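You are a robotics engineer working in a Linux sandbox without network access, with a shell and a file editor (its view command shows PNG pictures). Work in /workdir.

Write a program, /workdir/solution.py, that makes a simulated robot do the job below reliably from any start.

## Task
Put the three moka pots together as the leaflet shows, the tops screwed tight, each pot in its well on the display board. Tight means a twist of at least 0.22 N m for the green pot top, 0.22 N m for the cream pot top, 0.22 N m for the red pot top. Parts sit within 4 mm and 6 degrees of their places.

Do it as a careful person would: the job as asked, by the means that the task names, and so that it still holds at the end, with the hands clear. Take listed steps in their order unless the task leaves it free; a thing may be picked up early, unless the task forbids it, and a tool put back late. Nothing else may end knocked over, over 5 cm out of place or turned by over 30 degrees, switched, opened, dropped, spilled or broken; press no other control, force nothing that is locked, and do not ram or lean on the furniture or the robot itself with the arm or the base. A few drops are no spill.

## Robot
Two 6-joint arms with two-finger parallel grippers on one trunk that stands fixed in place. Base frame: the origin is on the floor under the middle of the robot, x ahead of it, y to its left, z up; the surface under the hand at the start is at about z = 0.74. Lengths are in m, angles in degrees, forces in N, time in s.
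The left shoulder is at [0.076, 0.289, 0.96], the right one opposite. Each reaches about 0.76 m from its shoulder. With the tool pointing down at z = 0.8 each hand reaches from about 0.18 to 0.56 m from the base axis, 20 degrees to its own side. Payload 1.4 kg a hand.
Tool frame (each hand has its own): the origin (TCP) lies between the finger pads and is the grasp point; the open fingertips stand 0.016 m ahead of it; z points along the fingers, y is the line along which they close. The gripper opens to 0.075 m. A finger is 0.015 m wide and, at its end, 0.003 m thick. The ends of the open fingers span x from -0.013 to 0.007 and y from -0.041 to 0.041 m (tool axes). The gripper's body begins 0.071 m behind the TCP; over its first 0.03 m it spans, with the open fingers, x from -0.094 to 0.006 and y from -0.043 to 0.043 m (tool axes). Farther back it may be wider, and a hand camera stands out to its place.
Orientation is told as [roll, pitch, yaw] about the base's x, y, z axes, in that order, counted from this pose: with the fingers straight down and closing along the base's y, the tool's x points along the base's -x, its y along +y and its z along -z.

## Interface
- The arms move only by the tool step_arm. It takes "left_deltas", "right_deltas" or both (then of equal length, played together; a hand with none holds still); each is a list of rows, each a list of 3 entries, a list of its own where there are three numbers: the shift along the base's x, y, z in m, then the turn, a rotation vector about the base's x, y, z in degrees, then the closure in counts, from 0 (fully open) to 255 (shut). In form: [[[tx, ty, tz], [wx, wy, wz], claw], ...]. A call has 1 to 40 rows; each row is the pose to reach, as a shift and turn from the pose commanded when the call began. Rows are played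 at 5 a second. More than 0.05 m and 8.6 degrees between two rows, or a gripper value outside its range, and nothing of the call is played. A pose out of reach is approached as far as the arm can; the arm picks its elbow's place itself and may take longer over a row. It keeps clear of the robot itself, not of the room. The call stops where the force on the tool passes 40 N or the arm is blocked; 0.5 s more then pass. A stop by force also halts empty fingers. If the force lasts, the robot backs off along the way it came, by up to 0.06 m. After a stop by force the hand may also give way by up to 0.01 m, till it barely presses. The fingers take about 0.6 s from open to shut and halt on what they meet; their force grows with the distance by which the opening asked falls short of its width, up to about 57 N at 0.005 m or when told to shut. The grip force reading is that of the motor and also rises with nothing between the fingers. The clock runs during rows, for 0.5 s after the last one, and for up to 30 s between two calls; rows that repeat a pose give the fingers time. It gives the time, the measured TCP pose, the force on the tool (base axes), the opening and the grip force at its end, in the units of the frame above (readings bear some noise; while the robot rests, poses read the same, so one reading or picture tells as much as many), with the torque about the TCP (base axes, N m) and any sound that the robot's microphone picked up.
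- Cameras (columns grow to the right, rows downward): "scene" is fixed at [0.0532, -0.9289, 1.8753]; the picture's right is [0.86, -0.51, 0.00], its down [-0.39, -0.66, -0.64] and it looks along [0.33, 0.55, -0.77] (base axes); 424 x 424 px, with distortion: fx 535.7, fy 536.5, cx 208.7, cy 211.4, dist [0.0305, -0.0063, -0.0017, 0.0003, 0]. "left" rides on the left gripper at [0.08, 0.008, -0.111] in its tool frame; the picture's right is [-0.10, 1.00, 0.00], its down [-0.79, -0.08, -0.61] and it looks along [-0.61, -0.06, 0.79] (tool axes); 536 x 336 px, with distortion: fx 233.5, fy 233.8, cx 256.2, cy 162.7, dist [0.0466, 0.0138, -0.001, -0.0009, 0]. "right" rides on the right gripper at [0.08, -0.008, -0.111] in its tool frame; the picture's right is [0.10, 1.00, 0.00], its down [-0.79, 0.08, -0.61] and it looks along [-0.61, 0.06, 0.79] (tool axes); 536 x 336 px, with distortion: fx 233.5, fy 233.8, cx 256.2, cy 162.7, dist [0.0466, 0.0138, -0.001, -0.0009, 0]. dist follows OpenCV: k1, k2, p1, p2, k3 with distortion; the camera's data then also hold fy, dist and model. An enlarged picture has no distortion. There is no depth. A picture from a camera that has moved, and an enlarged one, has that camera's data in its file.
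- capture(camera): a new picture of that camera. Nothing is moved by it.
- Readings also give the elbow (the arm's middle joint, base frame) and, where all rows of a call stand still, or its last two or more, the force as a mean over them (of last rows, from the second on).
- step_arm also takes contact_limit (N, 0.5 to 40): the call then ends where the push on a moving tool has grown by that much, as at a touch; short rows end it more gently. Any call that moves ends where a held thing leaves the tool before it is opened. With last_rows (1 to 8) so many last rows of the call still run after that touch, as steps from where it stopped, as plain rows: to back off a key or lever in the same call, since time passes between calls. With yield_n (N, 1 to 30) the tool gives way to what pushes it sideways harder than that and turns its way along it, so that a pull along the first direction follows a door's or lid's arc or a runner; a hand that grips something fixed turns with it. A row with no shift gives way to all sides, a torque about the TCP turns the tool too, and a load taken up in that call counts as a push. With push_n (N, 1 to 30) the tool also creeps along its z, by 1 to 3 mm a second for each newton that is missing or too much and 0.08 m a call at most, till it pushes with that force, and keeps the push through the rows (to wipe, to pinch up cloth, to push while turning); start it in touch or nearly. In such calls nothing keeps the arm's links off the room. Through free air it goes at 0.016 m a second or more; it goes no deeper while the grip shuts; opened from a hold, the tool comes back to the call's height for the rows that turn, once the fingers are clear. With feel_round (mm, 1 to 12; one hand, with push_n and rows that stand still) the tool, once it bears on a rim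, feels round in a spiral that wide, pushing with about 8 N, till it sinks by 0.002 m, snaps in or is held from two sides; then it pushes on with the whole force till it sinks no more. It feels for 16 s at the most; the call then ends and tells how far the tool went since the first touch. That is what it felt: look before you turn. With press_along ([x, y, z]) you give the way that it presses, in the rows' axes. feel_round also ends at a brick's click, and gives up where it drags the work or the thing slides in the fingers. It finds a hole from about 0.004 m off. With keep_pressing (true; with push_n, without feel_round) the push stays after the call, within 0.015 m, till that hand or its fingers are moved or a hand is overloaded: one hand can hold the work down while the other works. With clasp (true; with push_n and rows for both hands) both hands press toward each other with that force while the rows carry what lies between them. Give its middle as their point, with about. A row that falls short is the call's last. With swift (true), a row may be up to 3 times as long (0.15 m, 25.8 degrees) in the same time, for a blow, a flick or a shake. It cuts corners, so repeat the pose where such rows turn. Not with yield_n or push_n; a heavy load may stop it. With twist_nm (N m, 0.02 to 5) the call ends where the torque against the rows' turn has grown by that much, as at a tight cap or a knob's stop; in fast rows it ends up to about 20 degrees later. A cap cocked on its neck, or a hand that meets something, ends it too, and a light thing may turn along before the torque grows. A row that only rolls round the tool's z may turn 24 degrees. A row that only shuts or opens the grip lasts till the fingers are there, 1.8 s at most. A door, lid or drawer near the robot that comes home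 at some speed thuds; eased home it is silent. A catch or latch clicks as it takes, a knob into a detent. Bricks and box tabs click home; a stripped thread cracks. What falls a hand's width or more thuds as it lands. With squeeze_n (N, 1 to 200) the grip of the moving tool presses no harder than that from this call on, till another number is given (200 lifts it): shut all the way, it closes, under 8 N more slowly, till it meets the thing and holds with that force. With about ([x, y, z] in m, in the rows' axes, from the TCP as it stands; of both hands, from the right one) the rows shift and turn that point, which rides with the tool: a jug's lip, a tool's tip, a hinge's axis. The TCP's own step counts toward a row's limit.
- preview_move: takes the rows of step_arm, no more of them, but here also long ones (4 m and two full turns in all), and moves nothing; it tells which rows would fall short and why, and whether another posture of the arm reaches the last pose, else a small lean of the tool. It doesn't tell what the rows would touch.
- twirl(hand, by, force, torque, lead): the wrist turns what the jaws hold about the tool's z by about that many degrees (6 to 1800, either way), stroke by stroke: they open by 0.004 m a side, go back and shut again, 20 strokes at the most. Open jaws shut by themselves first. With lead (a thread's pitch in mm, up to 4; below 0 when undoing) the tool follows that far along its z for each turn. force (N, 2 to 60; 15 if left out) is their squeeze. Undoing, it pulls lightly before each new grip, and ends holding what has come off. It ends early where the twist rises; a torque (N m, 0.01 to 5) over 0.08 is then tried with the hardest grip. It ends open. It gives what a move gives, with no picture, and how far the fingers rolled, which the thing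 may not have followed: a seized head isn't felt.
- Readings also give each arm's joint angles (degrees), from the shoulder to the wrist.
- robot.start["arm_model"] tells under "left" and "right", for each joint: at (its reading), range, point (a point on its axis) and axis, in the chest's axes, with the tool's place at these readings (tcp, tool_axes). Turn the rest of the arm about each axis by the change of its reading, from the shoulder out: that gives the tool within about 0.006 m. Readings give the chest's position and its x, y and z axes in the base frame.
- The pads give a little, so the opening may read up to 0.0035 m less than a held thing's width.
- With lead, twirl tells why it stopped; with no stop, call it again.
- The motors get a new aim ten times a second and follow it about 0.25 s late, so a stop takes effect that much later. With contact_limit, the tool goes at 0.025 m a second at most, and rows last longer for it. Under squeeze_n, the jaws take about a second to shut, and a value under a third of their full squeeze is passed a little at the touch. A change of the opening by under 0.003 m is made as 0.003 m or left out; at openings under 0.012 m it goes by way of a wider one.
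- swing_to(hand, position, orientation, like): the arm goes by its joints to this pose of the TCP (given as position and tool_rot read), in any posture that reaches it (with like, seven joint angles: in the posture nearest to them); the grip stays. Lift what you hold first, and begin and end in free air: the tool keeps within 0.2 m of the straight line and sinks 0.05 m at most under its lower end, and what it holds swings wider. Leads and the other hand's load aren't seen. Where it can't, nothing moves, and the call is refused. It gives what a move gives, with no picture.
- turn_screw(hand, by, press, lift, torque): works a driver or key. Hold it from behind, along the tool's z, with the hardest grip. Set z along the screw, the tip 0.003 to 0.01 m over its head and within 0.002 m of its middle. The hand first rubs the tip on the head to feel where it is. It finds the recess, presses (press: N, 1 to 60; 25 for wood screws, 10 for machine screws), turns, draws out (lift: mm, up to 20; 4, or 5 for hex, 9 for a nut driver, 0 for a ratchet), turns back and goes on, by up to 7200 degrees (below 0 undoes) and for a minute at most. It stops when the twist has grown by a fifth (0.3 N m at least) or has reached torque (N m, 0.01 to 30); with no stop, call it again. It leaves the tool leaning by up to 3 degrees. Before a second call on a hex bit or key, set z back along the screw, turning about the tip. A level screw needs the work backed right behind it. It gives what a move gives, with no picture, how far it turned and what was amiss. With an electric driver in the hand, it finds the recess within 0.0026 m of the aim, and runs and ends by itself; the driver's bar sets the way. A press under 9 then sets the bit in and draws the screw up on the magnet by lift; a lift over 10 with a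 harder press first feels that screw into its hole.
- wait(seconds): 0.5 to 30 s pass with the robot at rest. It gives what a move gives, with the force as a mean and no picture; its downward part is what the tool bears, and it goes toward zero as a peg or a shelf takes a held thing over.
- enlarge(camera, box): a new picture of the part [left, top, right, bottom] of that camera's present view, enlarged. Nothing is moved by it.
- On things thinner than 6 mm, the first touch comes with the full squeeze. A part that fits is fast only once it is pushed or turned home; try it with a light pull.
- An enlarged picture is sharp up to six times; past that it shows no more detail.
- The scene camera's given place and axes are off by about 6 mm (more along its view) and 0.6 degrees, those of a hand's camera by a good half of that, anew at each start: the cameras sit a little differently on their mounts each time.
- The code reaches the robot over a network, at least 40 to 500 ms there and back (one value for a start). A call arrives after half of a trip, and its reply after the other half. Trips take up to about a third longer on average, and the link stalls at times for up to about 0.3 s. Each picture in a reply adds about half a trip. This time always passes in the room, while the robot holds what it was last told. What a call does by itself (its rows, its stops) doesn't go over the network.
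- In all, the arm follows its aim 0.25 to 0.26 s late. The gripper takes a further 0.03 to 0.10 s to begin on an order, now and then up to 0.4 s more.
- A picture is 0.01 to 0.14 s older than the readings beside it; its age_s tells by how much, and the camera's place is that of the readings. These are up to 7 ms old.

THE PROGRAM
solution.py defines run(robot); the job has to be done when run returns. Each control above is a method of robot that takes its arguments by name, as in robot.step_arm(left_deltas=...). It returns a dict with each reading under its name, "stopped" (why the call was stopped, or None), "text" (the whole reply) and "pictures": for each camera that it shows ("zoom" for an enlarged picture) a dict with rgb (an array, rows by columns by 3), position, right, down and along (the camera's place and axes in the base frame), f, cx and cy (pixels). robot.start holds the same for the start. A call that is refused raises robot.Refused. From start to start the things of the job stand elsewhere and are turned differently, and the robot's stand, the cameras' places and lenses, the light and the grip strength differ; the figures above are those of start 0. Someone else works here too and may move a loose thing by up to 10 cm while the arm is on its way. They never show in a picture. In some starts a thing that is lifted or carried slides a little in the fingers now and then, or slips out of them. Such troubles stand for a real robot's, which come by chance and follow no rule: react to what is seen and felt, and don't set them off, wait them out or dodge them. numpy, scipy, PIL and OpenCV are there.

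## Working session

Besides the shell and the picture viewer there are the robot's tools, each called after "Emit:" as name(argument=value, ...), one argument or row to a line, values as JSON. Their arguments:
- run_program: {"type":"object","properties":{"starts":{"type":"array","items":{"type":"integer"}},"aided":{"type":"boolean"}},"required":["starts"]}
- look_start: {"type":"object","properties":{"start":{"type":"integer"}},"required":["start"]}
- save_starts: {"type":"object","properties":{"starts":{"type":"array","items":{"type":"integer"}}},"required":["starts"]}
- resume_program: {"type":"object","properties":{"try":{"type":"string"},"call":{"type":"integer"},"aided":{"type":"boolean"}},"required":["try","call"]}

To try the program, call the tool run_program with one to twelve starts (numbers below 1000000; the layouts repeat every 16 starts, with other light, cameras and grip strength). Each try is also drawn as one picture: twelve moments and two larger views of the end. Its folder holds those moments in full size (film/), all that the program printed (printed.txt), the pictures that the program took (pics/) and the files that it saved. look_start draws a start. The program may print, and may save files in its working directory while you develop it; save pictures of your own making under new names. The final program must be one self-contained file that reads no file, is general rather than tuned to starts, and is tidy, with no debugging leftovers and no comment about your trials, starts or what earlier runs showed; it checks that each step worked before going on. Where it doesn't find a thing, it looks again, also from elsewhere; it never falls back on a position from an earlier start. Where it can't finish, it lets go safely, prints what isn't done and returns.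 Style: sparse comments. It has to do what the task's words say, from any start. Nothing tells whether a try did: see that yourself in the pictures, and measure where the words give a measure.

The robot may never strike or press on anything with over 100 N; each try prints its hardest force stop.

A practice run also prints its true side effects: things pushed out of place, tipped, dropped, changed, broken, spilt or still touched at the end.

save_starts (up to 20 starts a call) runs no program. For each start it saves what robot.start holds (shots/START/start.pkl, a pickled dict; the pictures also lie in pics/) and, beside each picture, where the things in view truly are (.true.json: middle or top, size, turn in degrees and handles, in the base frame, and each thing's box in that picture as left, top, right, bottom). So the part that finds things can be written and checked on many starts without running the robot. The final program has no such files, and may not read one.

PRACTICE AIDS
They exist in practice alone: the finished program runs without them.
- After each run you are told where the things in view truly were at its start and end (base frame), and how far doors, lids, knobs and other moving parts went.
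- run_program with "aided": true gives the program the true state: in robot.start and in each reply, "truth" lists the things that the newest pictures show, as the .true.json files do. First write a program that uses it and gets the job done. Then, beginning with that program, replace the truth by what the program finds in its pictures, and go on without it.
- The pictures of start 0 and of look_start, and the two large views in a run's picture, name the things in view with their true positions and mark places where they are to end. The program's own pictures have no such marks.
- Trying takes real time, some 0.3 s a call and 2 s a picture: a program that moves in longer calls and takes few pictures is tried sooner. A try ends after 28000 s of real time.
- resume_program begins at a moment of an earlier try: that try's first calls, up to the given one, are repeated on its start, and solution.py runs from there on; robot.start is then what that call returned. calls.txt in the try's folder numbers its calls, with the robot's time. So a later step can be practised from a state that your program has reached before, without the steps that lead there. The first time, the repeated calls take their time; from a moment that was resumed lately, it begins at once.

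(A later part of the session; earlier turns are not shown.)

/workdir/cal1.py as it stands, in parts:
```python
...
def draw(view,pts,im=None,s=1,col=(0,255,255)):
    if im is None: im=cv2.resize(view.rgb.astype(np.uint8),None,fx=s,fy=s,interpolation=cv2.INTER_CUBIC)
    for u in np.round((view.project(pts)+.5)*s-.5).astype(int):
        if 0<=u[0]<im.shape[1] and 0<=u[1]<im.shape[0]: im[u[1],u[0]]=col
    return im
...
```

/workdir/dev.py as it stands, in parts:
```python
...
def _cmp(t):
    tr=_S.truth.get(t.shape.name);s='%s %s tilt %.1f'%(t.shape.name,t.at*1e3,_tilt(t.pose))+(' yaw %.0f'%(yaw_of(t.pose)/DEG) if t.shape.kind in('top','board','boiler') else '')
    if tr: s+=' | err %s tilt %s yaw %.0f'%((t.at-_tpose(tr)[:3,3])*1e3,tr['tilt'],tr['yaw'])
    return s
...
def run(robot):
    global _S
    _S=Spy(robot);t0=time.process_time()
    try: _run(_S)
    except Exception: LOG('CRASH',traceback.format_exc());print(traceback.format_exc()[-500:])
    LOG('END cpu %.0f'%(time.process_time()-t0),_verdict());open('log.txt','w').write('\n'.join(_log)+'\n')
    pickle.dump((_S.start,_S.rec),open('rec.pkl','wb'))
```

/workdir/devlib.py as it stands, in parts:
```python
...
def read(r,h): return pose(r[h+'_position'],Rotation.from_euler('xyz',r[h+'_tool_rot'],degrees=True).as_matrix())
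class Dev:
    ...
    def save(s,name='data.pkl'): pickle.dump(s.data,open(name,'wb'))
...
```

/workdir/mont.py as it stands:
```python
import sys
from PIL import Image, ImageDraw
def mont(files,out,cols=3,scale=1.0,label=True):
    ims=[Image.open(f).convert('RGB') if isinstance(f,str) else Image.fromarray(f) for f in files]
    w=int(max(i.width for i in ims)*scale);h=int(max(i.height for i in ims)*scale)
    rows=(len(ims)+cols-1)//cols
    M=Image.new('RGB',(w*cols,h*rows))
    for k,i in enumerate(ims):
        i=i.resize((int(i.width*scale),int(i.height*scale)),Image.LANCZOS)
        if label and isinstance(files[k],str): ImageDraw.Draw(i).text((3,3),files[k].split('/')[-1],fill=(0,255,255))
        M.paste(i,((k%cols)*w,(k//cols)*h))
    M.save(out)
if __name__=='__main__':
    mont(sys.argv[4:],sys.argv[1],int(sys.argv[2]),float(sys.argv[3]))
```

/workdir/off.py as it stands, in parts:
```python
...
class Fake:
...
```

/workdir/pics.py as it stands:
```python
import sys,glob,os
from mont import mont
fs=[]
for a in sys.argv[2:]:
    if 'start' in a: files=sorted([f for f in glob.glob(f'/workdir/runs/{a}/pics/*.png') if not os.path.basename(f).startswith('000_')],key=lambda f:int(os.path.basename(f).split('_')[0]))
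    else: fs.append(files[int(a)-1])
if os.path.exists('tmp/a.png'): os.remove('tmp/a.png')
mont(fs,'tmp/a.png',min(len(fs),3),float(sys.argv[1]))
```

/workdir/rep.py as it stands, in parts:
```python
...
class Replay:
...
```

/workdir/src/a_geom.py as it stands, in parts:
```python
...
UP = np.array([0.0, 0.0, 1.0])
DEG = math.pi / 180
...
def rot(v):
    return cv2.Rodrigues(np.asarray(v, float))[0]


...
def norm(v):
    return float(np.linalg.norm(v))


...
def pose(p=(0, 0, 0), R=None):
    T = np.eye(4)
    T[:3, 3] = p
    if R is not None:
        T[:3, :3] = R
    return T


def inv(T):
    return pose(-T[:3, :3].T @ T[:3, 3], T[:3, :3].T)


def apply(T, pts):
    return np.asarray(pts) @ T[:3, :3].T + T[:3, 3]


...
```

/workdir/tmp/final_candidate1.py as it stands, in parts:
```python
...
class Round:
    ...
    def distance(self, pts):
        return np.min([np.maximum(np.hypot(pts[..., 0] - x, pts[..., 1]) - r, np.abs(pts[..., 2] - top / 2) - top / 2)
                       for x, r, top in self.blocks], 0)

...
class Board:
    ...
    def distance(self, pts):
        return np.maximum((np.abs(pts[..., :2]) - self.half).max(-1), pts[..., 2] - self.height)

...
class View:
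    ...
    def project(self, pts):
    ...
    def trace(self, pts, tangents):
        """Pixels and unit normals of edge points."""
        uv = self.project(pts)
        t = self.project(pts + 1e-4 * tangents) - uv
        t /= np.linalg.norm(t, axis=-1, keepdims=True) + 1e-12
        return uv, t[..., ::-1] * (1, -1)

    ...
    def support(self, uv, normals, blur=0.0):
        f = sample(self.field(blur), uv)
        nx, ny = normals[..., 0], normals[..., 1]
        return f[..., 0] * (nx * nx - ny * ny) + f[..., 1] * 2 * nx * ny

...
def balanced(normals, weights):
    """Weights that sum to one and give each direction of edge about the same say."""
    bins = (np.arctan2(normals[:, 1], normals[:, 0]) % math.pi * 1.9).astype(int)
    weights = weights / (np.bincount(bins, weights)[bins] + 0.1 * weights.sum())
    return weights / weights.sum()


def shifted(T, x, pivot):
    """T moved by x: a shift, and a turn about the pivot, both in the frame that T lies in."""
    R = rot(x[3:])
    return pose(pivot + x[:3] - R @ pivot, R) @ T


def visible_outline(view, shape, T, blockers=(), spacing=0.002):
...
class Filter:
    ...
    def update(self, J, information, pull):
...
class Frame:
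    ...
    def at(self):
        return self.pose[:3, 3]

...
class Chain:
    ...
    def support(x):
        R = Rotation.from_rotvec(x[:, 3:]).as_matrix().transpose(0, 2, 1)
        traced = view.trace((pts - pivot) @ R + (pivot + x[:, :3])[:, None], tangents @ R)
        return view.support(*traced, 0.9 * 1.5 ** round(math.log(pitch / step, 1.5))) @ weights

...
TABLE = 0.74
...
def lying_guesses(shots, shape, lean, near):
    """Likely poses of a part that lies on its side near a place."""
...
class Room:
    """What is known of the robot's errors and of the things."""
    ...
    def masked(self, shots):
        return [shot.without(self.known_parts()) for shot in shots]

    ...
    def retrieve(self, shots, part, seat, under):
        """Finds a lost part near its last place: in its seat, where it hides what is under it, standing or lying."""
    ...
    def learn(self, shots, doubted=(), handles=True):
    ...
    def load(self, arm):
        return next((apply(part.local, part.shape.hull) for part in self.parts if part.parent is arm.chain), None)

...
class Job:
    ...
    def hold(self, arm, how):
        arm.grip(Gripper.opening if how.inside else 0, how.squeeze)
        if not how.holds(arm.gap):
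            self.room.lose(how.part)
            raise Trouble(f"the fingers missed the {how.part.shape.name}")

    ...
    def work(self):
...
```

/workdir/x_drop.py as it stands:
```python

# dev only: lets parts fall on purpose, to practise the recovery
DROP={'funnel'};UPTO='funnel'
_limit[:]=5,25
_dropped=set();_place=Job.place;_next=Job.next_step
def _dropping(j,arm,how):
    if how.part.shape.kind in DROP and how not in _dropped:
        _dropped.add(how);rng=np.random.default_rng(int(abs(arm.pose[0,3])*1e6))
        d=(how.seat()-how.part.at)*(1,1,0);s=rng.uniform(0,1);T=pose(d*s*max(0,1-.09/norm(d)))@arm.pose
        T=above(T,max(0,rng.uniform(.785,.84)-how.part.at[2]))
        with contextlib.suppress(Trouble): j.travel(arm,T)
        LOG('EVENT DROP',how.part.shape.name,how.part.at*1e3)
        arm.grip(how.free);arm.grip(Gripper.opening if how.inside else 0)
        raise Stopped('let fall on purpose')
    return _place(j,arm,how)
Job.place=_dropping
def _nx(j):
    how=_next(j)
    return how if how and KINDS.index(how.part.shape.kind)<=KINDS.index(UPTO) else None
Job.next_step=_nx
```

View /workdir/runs/034_start141/film.png

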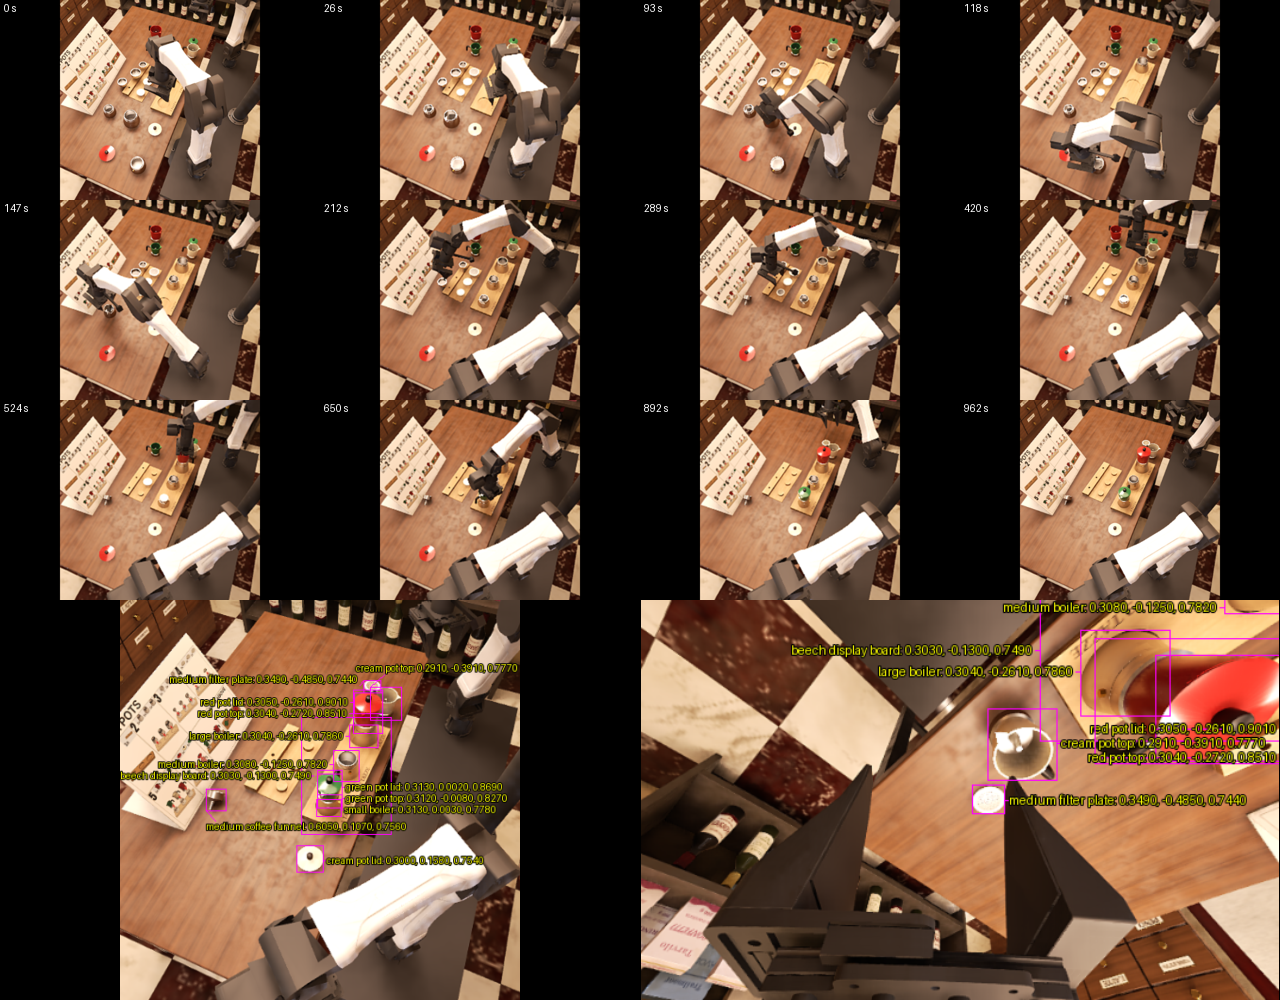

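```bash
cd /workdir && python pics.py 0.9 034_start141 47 48 49 50 53 54 57 58 73
```

```text
(no output)
```

View /workdir/tmp/a.png

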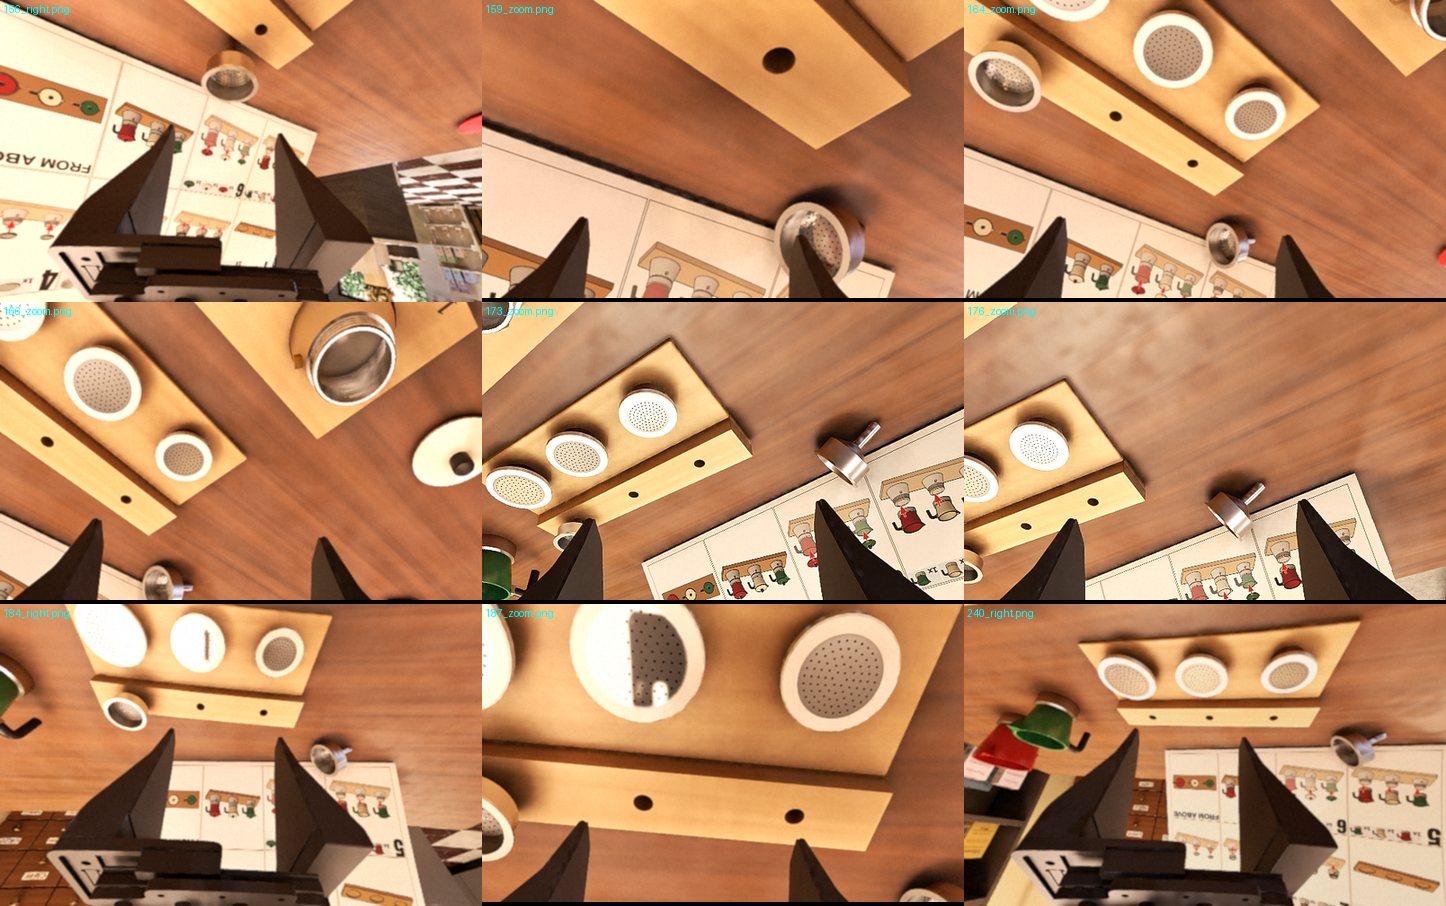

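Emit:
save_starts(
  starts=[141],
)

```text
shots/141: start.pkl, pics/000_scene.true.json, pics/000_right.true.json, pics/000_left.true.json
```

```bash
cd /workdir && cat > ghost.py <<'EOF'
# replay of a clean run from its pictures alone (needs shots/N/start.pkl)
import sys;sys.path.insert(0,'/workdir')
from rep import *
import off
class Ghost:
    class Refused(Exception): pass
    def __init__(s,d,upto):
        s.start=pickle.load(open('/workdir/shots/%s/start.pkl'%d.split('start')[1],'rb'));s.upto=upto;s.p=0
        s.files=sorted([f for f in glob.glob(f'/workdir/runs/{d}/pics/*.png') if not os.path.basename(f).startswith('000_')],key=lambda f:int(os.path.basename(f).split('_')[0]))
        s.last={k:v for k,v in s.start.items() if k!='pictures'};s.last.update(stopped=None,text='');s.width=0
    def step_arm(s,**k):
        h='left' if 'left_deltas' in k else 'right';a=s.job.room.arms[h=='right'];t,w,c=k[h+'_deltas'][-1]
        s.last[h+'_position']=a.command[:3,3]+t
        s.last[h+'_tool_rot']=Rotation.from_matrix(rot(np.array(w)*DEG)@a.command[:3,:3]).as_euler('xyz',True)
        s.last[h+'_finger_gap']=s.width-.001 if c==255 else .075*(1-c/255)
        return s.last
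    def capture(s,camera,box=None):
        if s.p>=s.upto: raise End
        f=s.files[s.p];s.p+=1
        return {'pictures':{'zoom' if box else camera:{**json.load(open(f[:-3]+'json')),'rgb':np.array(Image.open(f).convert('RGB'))}}}
    enlarge=capture
def ghost(d,upto):
    R=Ghost(d,upto);R.job=job=Job(R);hold=Job.hold
    def H(j,arm,how): R.width=how.width;hold(j,arm,how)
    Job.hold=H
    return R,job
EOF
cat > t25.py <<'EOF'
# saves the state at each retrieve of a run: tmp/ret_RUN_p.pkl
from ghost import *
d=sys.argv[1]
if os.path.exists(f'runs/{d}/rec.pkl'):
    R=Replay(d,int(sys.argv[2]))
else: R,job=ghost(d,int(sys.argv[2]))
ret=Room.retrieve
def Rt(room,shots,part,seat,under):
    for s in shots: s.view.fields.clear()
    pickle.dump((room,shots,part,seat,under),open(f'tmp/ret_{d}_{R.p}.pkl','wb'))
    ret(room,shots,part,seat,under);print(R.p,part.shape.name,part in room.known,part.at*1e3,math.acos(part.pose[2,2])/DEG)
Room.retrieve=Rt
lk=Room.look
def L(room,arm,at,box=None):
    q=lk(room,arm,at,box)
    if R.p>44: print(R.p,at[0].shape.name,'%.2f'%q,at[0].at*1e3)
    return q
Room.look=L
try: job.work()
except End: pass
EOF
python t25.py 034_start141 74; ls -la tmp/ret_*; cat runs/034_start141/pics/184_right.json | head -30 | tr -d '\n '
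```

```text
45 large funnel 0.71 [ 296.03 -265.58  834.42]
46 large funnel 0.74 [ 297.25 -266.42  761.48]
47 medium funnel 0.72 [563.1  -23.08 740.01]
medium funnel: the medium funnel is not where it was
56 medium funnel True [428.8  -59.07 753.97] 55.35990639779258
57 medium funnel 0.44 [435.87 -62.09 761.39]
58 medium funnel 0.39 [435.54 -62.72 761.19]
medium funnel: the medium funnel is not where it was
60 small funnel 0.83 [ 508.78 -178.94  746.35]
small funnel: the small funnel is not where it was
65 small funnel True [323.14  -7.29 737.7 ] 66.35965755215643
66 small funnel 0.43 [338.44  -5.11 743.96]
67 small funnel 0.52 [327.9   -6.77 734.7 ]
small funnel: no free way was found for the left arm
71 medium funnel False [ 410. -415.  738.] 4.190454651505445e-05
-rw-r--r-- 1 agent agent 29176241 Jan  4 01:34 tmp/ret_034_start141_56.pkl
-rw-r--r-- 1 agent agent 15689815 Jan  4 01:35 tmp/ret_034_start141_65.pkl
-rw-r--r-- 1 agent agent 15649084 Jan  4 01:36 tmp/ret_034_start141_71.pkl
{"position":[0.3668,-0.0461,0.984],"right":[0.0113,0.9999,0.0062],"down":[0.6547,-0.0121,0.7558],"along":[0.7558,-0.0045,-0.6548],"f":233.5,"cx":256.2,"cy":162.7,"fy":233.8,"dist":[0.0466,0.0138,-0.001,-0.0009,0],"model":"radial","age_s":0.021}
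```

```bash
cd /workdir && rm tmp/ret_034_start141_65.pkl tmp/ret_034_start141_71.pkl; cat > t26.py <<'EOF'
# saves the state at each retrieve of a dev run with drops: tmp/ret_RUN_p.pkl (+ truth)
import sys;sys.path.insert(0,'/workdir')
from rep import *
import off
exec(open('/workdir/dev.py').read(),off.__dict__)
if os.environ.get('X'): exec(open('/workdir/'+os.environ['X']).read(),off.__dict__)
d=sys.argv[1];R=Replay(d,1000)
R.swing_to=lambda **k:R.last
ret=Room.retrieve
def Rt(room,shots,part,seat,under):
    for s in shots: s.view.fields.clear()
    holders=[room,room.scene,*room.arms,*[a.camera for a in room.arms]];old=[h.robot for h in holders]
    for h in holders: h.robot=Fake(R.start)
    pickle.dump((room,shots,part,seat,under,off._S.truth.get(part.shape.name)),open(f'/workdir/tmp/ret_{d}_{R.p}.pkl','wb'))
    for h,o in zip(holders,old): h.robot=o
    ret(room,shots,part,seat,under);print(d,R.p,off._cmp(part),flush=True)
Room.retrieve=Rt
os.chdir('/tmp')
try: off.run(R)
except End: pass
EOF
mv src src_new; cp -r tmp/src_bak4 src; export OMP_NUM_THREADS=1 OPENBLAS_NUM_THREADS=1 X=x_drop.py
(for s in 102 103 104 105; do python t26.py 029_start$s; done > tmp/o1.txt 2>&1 &  for s in 106 107 108; do python t26.py 029_start$s; done > tmp/o2.txt 2>&1; wait); rm -r src; mv src_new src; cat tmp/o1.txt tmp/o2.txt | cut -c1-130
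```

```text
Still running in the background as job /tmp/bash_jobs.1000/665202cd4c77 (pid 4407).
```

```bash
cd /workdir && ls -d src*; grep -h "^029" tmp/o1.txt tmp/o2.txt | cut -c10-120; python - <<'EOF'
import sys;sys.path.insert(0,'/workdir')
from off import *
c=pickle.load(open(sorted(glob.glob('/workdir/tmp/ret_029_start104*'))[0],'rb'));print(c[-1])
EOF
```

```text
src
102 54 large funnel [ 470.8 -162.9  746.2] tilt 0.2 | err [-3.2 -5.9  0.2] tilt 0 yaw -90
102 70 medium funnel [479.1 -66.6 746.1] tilt 0.3 | err [-2.9 -5.6  0.1] tilt 0 yaw -175
102 82 small funnel [ 537.4 -197.9  759.3] tilt 0.2 | err [-3.6 -4.9 -0.7] tilt 0 yaw -38
103 38 medium boiler [ 346.2  277.4  738.6] tilt 0.1 yaw 0 | err [-1.8 -0.6 -1.4] tilt 0 yaw 149
103 60 large funnel [ 445.8   42.5  745.1] tilt 61.8 | err [ -7.2 -25.5  35.1] tilt 62 yaw -177
103 76 medium funnel [ 406.3   63.1  743.3] tilt 60.4 | err [ 17.3  11.1  31.3] tilt 60 yaw 140
103 93 small funnel [388.8 -64.4 749.7] tilt 72.7 | err [18.8 -0.4 24.7] tilt 73 yaw -96
104 48 large funnel [397.  -61.1 746.2] tilt 63.0 | err [-55.  -71.1  21.2] tilt 41 yaw 109
104 60 medium funnel [ 451.9   53.8  746.3] tilt 0.5 | err [ 0.9  2.8  0.3] tilt 1 yaw -91
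104 76 small funnel [407.3 -68.8 749. ] tilt 71.8 | err [ 21.3   6.2  22. ] tilt 72 yaw 176
105 53 large funnel [385.6 -20.7 739.9] tilt 0.2 | err [-3.4  6.3 -0.1] tilt 0 yaw -86
105 69 medium funnel [ 381.9   83.3  743.4] tilt 61.4 | err [ 19.9   8.3  26.4] tilt 61 yaw -88
105 85 small funnel [ 405.6   32.7  745.8] tilt 0.2 | err [-3.4  5.7 -0.2] tilt 0 yaw -86
106 56 large funnel [478.2 -47.3 746.3] tilt 0.4 | err [-2.8 -6.3  0.3] tilt 0 yaw -82
106 72 medium funnel [398.  -69.7 740.2] tilt 0.1 | err [-2.  -5.7  0.2] tilt 0 yaw -83
106 88 small funnel [ 498.7 -148.7  746.5] tilt 0.4 | err [-4.3 -5.7  0.5] tilt 0 yaw -82
107 53 large funnel [ 461.8 -132.6  746.4] tilt 0.2 | err [ 1.8 -4.6  0.4] tilt 0 yaw -90
107 69 medium funnel [ 507.1 -100.5  740.7] tilt 60.0 | err [ -2.9 -29.5  20.7] tilt 53 yaw -93
107 81 small funnel [482.3 -84.7 765.6] tilt 0.2 | err [ 2.3 -5.7  0.6] tilt 0 yaw -90
107 95 medium funnel [388.6 -97.3 766.1] tilt 65.3 | err [-122.4  -28.3   46.1] tilt 52 yaw -99
107 105 medium funnel [520.5 -83.3 747.8] tilt 68.6 | err [  9.5 -14.3  27.8] tilt 52 yaw -99
108 51 large funnel [444.8 -49.5 734.2] tilt 49.6 | err [ 21.8 -91.5  13.2] tilt 60 yaw -151
108 63 medium funnel [ 465.8  143.5  763.6] tilt 86.2 | err [-18.2  16.5  31.6] tilt 88 yaw -91
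108 85 small funnel [ 443.3   70.6  749.2] tilt 49.7 | err [ 24.3   8.6  23.2] tilt 49 yaw -62
108 99 large funnel [261.5 -42.2 757.5] tilt 79.2 | err [-162.5  -83.2   36.5] tilt 60 yaw -152
108 109 large funnel [262.2 -48.4 750.5] tilt 70.5 | err [-161.8  -89.4   29.5] tilt 60 yaw -152
{'name': 'large coffee funnel', 'centre': [0.452, 0.01, 0.771], 'size': [0.059, 0.059, 0.06], 'yaw': 109.0, 'tilt': 41, 'foot_top_z': [0.725, 0.818]}
```

```bash
cd /workdir && cat > rt.py <<'EOF'
import sys;sys.path.insert(0,'/workdir')
from ghost import *
def case(n):
    f=glob.glob('/workdir/tmp/ret_*start%s.pkl'%n)[0];c=pickle.load(open(f,'rb'))
    if len(c)==5: c=(*c,{'centre':[.605,.107,.756],'tilt':60,'yaw':101})
    return c
NAMES=sorted(f.split('start')[1][:-4] for f in glob.glob('/workdir/tmp/ret_*.pkl'))
def crops(shots,point,shape=None,T=None,r=70):
    out=[]
    for s in shots:
        uv=s.view.project(apply(inv(s.pose),np.array(point))).astype(int)
        if (uv>0).all() and (uv<s.view.size).all():
            im=(s.view.rgb*(0.5+0.5*s.view.clear[...,None])).astype(np.uint8)
            if T is not None: im=draw(s.view,visible_outline(s.view,shape,inv(s.pose)@T)[0],im)
            out.append(np.pad(im,((r,r),(r,r),(0,0)))[uv[1]:uv[1]+2*r,uv[0]:uv[0]+2*r])
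    return out
def sheet(rows):
    n=max(map(len,rows));z=np.zeros_like(next(r[0] for r in rows if r))
    if os.path.exists('tmp/a.png'): os.remove('tmp/a.png')
    Image.fromarray(np.vstack([np.hstack(r+[z]*(n-len(r))) for r in rows])).save('tmp/a.png')
EOF
python - <<'EOF'
from rt import *
rows=[]
for n in ('141_56','104_48','107_69','108_51'):
    room,shots,part,seat,under,tr=case(n);room.learn(shots);print(n,part.at,tr['centre'])
    rows.append(crops(room.masked(shots),tr['centre']))
sheet(rows)
EOF
```

```text
141_56 [ 0.55 -0.03  0.74] [0.605, 0.107, 0.756]
104_48 [0.43 0.05 0.74] [0.452, 0.01, 0.771]
107_69 [ 0.49 -0.02  0.74] [0.51, -0.071, 0.765]
108_51 [0.4  0.12 0.74] [0.423, 0.042, 0.765]
```

View /workdir/tmp/a.png

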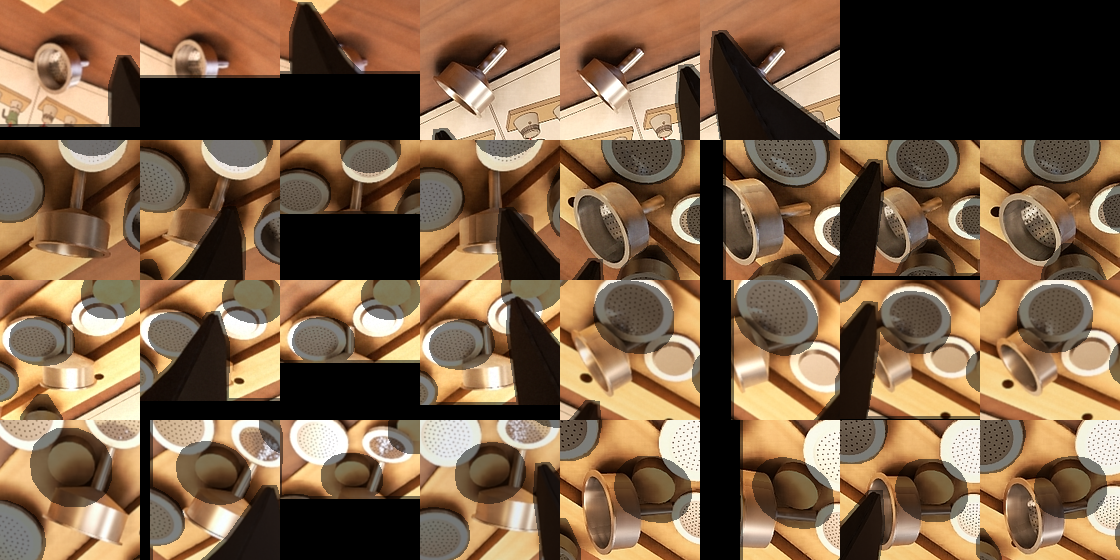

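```bash
cd /workdir && cat > t27.py <<'EOF'
from rt import *
J=off.judge;sc=[]
def j(shots,shape,T,*a):
    s=J(shots,shape,T,*a);sc.append((s,T));return s
off.judge=j
for n in (sys.argv[1:] if sys.argv[1] not in '01' else NAMES[int(sys.argv[1])::2]):
    room,shots,part,seat,under,tr=case(n);sc.clear();t0=time.time();room.retrieve(shots,part,seat,under)
    d=lambda T:norm(apply(T,part.shape.height/2*UP)-tr['centre'])*1e3
    good=max([s for s,T in sc if d(T)<22],default=0);bad=max([s for s,T in sc if d(T)>30],default=0)
    print(n,part in room.known,'d %.0f tilt %.0f/%.0f yaw %.0f/%.0f good %.2f bad %.2f n %d %.0fs'%(d(part.pose),math.acos(part.pose[2,2])/DEG,tr['tilt'],math.atan2(*part.pose[1::-1,2])/DEG,tr['yaw'],good,bad,len(sc),time.time()-t0),'WRONG'*int(d(part.pose)>22),flush=True)
EOF
export OMP_NUM_THREADS=1 OPENBLAS_NUM_THREADS=1; (python t27.py 141_56 104_48 103_60 103_76 > tmp/o1.txt & python t27.py 108_51 108_99 108_85 104_76 > tmp/o2.txt; wait); cat tmp/o1.txt tmp/o2.txt
```

```text
141_56 True d 229 tilt 55/60 yaw -5/101 good 0.43 bad 0.45 n 80 75s WRONG
104_48 True d 77 tilt 63/41 yaw 0/109 good 0.00 bad 0.48 n 80 67s WRONG
103_60 True d 3 tilt 62/62 yaw 80/-177 good 0.52 bad 0.33 n 80 77s 
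103_76 True d 3 tilt 60/60 yaw -151/140 good 0.75 bad 0.32 n 76 76s 
108_51 True d 75 tilt 50/60 yaw 127/-151 good 0.00 bad 0.35 n 64 69s WRONG
108_99 True d 156 tilt 79/60 yaw 3/-152 good 0.53 bad 0.56 n 66 71s WRONG
108_85 True d 18 tilt 50/49 yaw 155/-62 good 0.61 bad 0.38 n 72 70s 
104_76 True d 4 tilt 72/72 yaw -173/176 good 0.52 bad 0.42 n 66 62s 
```

```bash
cd /workdir && cat > t28.py <<'EOF'
# caches the raw guesses of each case
from rt import *
for n in NAMES[int(sys.argv[1])::2]:
    room,shots,part,seat,under,tr=case(n)
    if tr['tilt']<5: continue
    room.learn(shots);rest=room.masked(shots)
    postures=[*itertools.product(part.shape.leans,(0,Board.height)),(18*DEG,0),(35*DEG,0)]
    G=[T for lean,foot in postures for T in lying_guesses(rest,part.shape,lean,(*part.at[:2],TABLE+foot))]
    pickle.dump(G,open(f'tmp/gs_{n}.pkl','wb'))
EOF
cat > t29.py <<'EOF'
from rt import *
def evidence(shots,shape,T,moves,blur):
    pivot,total,seen=apply(T,shape.mark/2),0,0
    R=Rotation.from_rotvec(moves[:,3:]).as_matrix().transpose(0,2,1)
    for view,back in shots:
        pts,tangents,weights,share=visible_outline(view,shape,back@T,spacing=0.004)
        if share>0.2:
            pts=(apply(inv(back),pts)-pivot)@R+(pivot+moves[:,:3])[:,None]
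            uv,normals=view.trace(apply(back,pts),tangents@back[:3,:3]@R@back[:3,:3].T)
            total=total+share*view.support(uv,normals,blur)@balanced(normals[0],weights);seen+=share
    return total+np.zeros(len(moves)),seen
def polish(shots,shape,T):
    rng=np.random.default_rng(0)
    for blur,scale in ((2.2,1),(2.2,.7),(1.5,.5),(1.5,.35),(0.9,.25),(0.9,.15),(0,.1),(0,.06)):
        moves=rng.normal(size=(200,6))*scale*np.array([.004]*3+[10*DEG]*3);moves[0]=0
        s,seen=evidence(shots,shape,T,moves,blur);T=shifted(T,moves[np.argsort(-s)[:4]].mean(0),apply(T,shape.mark/2))
    s,seen=evidence(shots,shape,T,np.zeros((1,6)),0)
    return s[0],seen,T
if __name__=='__main__':
  for f in sorted(glob.glob('tmp/gs_*.pkl'))[int(sys.argv[1])::2]:
    n=f[7:-4];room,shots,part,seat,under,tr=case(n);room.learn(shots);rest=[(s.view,inv(s.pose)) for s in room.masked(shots)];t0=time.time()
    d=lambda T:norm(apply(T,part.shape.height/2*UP)-tr['centre'])*1e3
    P=[polish(rest,part.shape,T) for T in pickle.load(open(f,'rb'))]
    P.sort(key=lambda p:-p[0]/(p[1]+1))
    sh=lambda L:' '.join('[%.2f q%.2f n%.1f d%.0f t%.0f]'%(s/(w+1),s/w,w,d(T),math.acos(T[2,2])/DEG) for s,w,T in L)
    print(n,tr['tilt'],sh([p for p in P if d(p[2])<22][:1]),'| bad',sh([p for p in P if d(p[2])>30][:2]),'%.0fs'%(time.time()-t0),flush=True)
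EOF
export OMP_NUM_THREADS=1 OPENBLAS_NUM_THREADS=1; ( (python t28.py 0) & (python t28.py 1); wait); (python t29.py 0 > tmp/o1.txt & python t29.py 1 > tmp/o2.txt; wait); cat tmp/o1.txt tmp/o2.txt
```

```text
103_60 62 [0.52 q0.59 n7.0 d3 t62] | bad [0.31 q0.44 n2.3 d158 t63] [0.27 q0.38 n2.5 d153 t65] 6s
103_93 73 [0.54 q0.60 n8.0 d2 t73] | bad [0.30 q0.53 n1.3 d105 t103] [0.29 q0.47 n1.6 d59 t81] 4s
104_76 72 [0.48 q0.55 n7.0 d4 t72] | bad [0.37 q0.48 n3.4 d140 t27] [0.35 q0.46 n3.4 d139 t36] 6s
107_105 52 [0.31 q0.48 n1.8 d21 t76] | bad [0.30 q0.58 n1.1 d99 t110] [0.30 q0.59 n1.0 d99 t104] 4s
107_95 52  | bad [0.35 q0.57 n1.6 d103 t105] [0.35 q0.59 n1.5 d103 t98] 6s
108_51 60  | bad [0.31 q0.47 n2.1 d79 t52] [0.31 q0.43 n2.6 d78 t46] 6s
108_85 49 [0.58 q0.69 n5.2 d18 t49] | bad [0.28 q0.36 n3.5 d83 t85] [0.27 q0.34 n4.2 d85 t109] 6s
141_56 60 [0.34 q0.42 n4.3 d10 t61] | bad [0.35 q0.45 n3.5 d186 t56] [0.35 q0.45 n3.6 d186 t51] 6s
103_76 60 [0.62 q0.70 n8.0 d3 t60] | bad [0.35 q0.52 n2.0 d145 t64] [0.34 q0.56 n1.6 d146 t80] 10s
104_48 41  | bad [0.33 q0.40 n4.3 d83 t56] [0.31 q0.41 n3.0 d46 t61] 5s
105_69 61 [0.59 q0.67 n7.6 d6 t61] | bad [0.28 q0.37 n3.2 d44 t120] [0.28 q0.33 n5.0 d39 t55] 9s
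107_69 53  | bad [0.28 q0.35 n3.8 d50 t34] [0.27 q0.36 n3.0 d33 t67] 6s
108_109 60  | bad [0.28 q0.49 n1.3 d61 t58] [0.28 q0.48 n1.4 d66 t66] 4s
108_63 88 [0.40 q0.46 n6.5 d18 t88] | bad [0.31 q0.37 n5.4 d91 t59] [0.27 q0.38 n2.4 d157 t72] 7s
108_99 60 [0.47 q0.55 n5.7 d18 t60] | bad [0.32 q0.50 n1.8 d76 t67] [0.31 q0.42 n2.9 d76 t42] 6s
```

```bash
cd /workdir && cat > t30.py <<'EOF'
from t29 import *
rows=[]
for n in sys.argv[1:]:
    room,shots,part,seat,under,tr=case(n);room.learn(shots);M=room.masked(shots);rest=[(s.view,inv(s.pose)) for s in M]
    d=lambda T:norm(apply(T,part.shape.height/2*UP)-tr['centre'])*1e3
    P=[polish(rest,part.shape,T) for T in pickle.load(open(f'tmp/gs_{n}.pkl','rb'))];P.sort(key=lambda p:-p[0]/(p[1]+1))
    for p in [p for p in P if d(p[2])<22][:1]+[p for p in P if d(p[2])>30][:1]:
        T=p[2];rows.append(crops(M,apply(T,part.shape.mark/2),part.shape,T,60));sk=apply(T,part.shape.skin)
        print(n,['%.2f/%.1f'%(s[0]/w,w) for s,w in (evidence([r],part.shape,T,np.zeros((1,6)),0) for r in rest) if w],'low %.1f pen %.1f'%(sk[:,2].min()*1e3,1e3*min(o.shape.distance(apply(inv(o.pose),sk)).min() for o in room.known)))
sheet([[cv2.resize(x,None,fx=1.5,fy=1.5,interpolation=cv2.INTER_NEAREST) for x in r] for r in rows])
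EOF
python t30.py 141_56 104_48
```

```text
141_56 ['0.43/1.0', '0.40/0.6', '0.37/1.0', '0.39/1.0', '0.53/0.7'] low 740.2 pen 20.2
141_56 ['0.38/0.4', '0.38/0.5', '0.39/0.4', '0.44/0.4', '0.49/0.5', '0.48/0.5', '0.53/0.4', '0.52/0.5'] low 723.1 pen -2.4
104_48 ['0.23/0.6', '0.29/0.6', '0.51/0.7', '0.70/0.9', '0.52/0.6', '0.15/0.9'] low 737.3 pen -1.4
```

View /workdir/tmp/a.png

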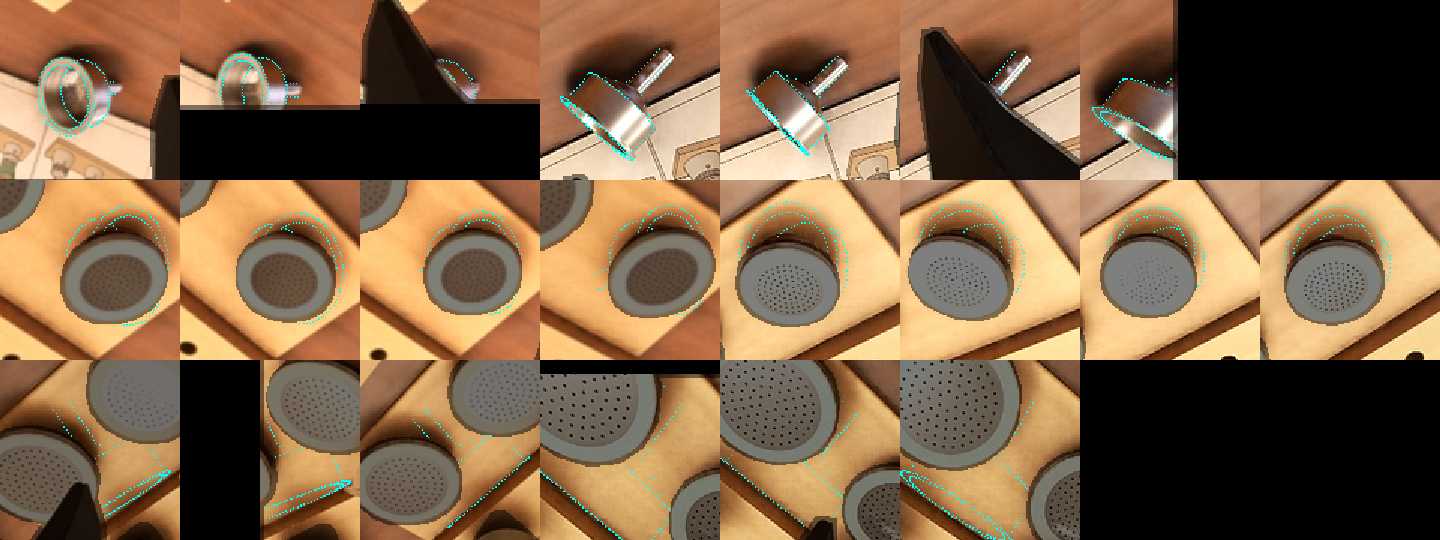

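```bash
cd /workdir && ls && wc -l src/*.py && cat build.sh
```

```text
build.sh
cal1.py
cal2.py
cal3.py
calls.py
dev.py
devlib.py
ed.py
embed.py
exp1.py
exp2.py
exp3.py
exp4.py
exp5.py
exp6.py
exp_collect.py
exp_hand.py
exp_survey.py
exp_zoom.py
ghost.py
hand1.py
hand2.py
kin0.py
lay.py
meas0.py
meas1.py
meas2.py
meas3.py
mk.sh
mont.py
off.py
pics
pics.py
rep.py
rt.py
runs
shots
solution.py
src
start0
stats.py
sumlog.py
t1.py
t10.py
t11.py
t12.py
t13.py
t14.py
t15.py
t16.py
t17.py
t18.py
t19.py
t2.py
t20.py
t21.py
t22.py
t23.py
t24.py
t25.py
t26.py
t27.py
t28.py
t29.py
t2b.py
t3.py
t30.py
t4.py
t5.py
t6.py
t7.py
t8.py
t9.py
tmp
undefined.py
x_drop.py
xlib.py
   87 src/a_geom.py
  178 src/b_shapes.py
   37 src/b_shapes2.py
  129 src/c_view.py
  244 src/d_model.py
  111 src/e_camera.py
  128 src/f_arm.py
  193 src/g_find.py
  153 src/h_room.py
  243 src/i_plan.py
  315 src/j_job.py
 1818 total
#!/bin/bash
# build.sh [dev] [extra.py]
cd /workdir; (cat src/*.py; if [ "$1" = dev ]; then cat dev.py $2; fi) > solution.py; python -c "import solution" && wc -l solution.py
```

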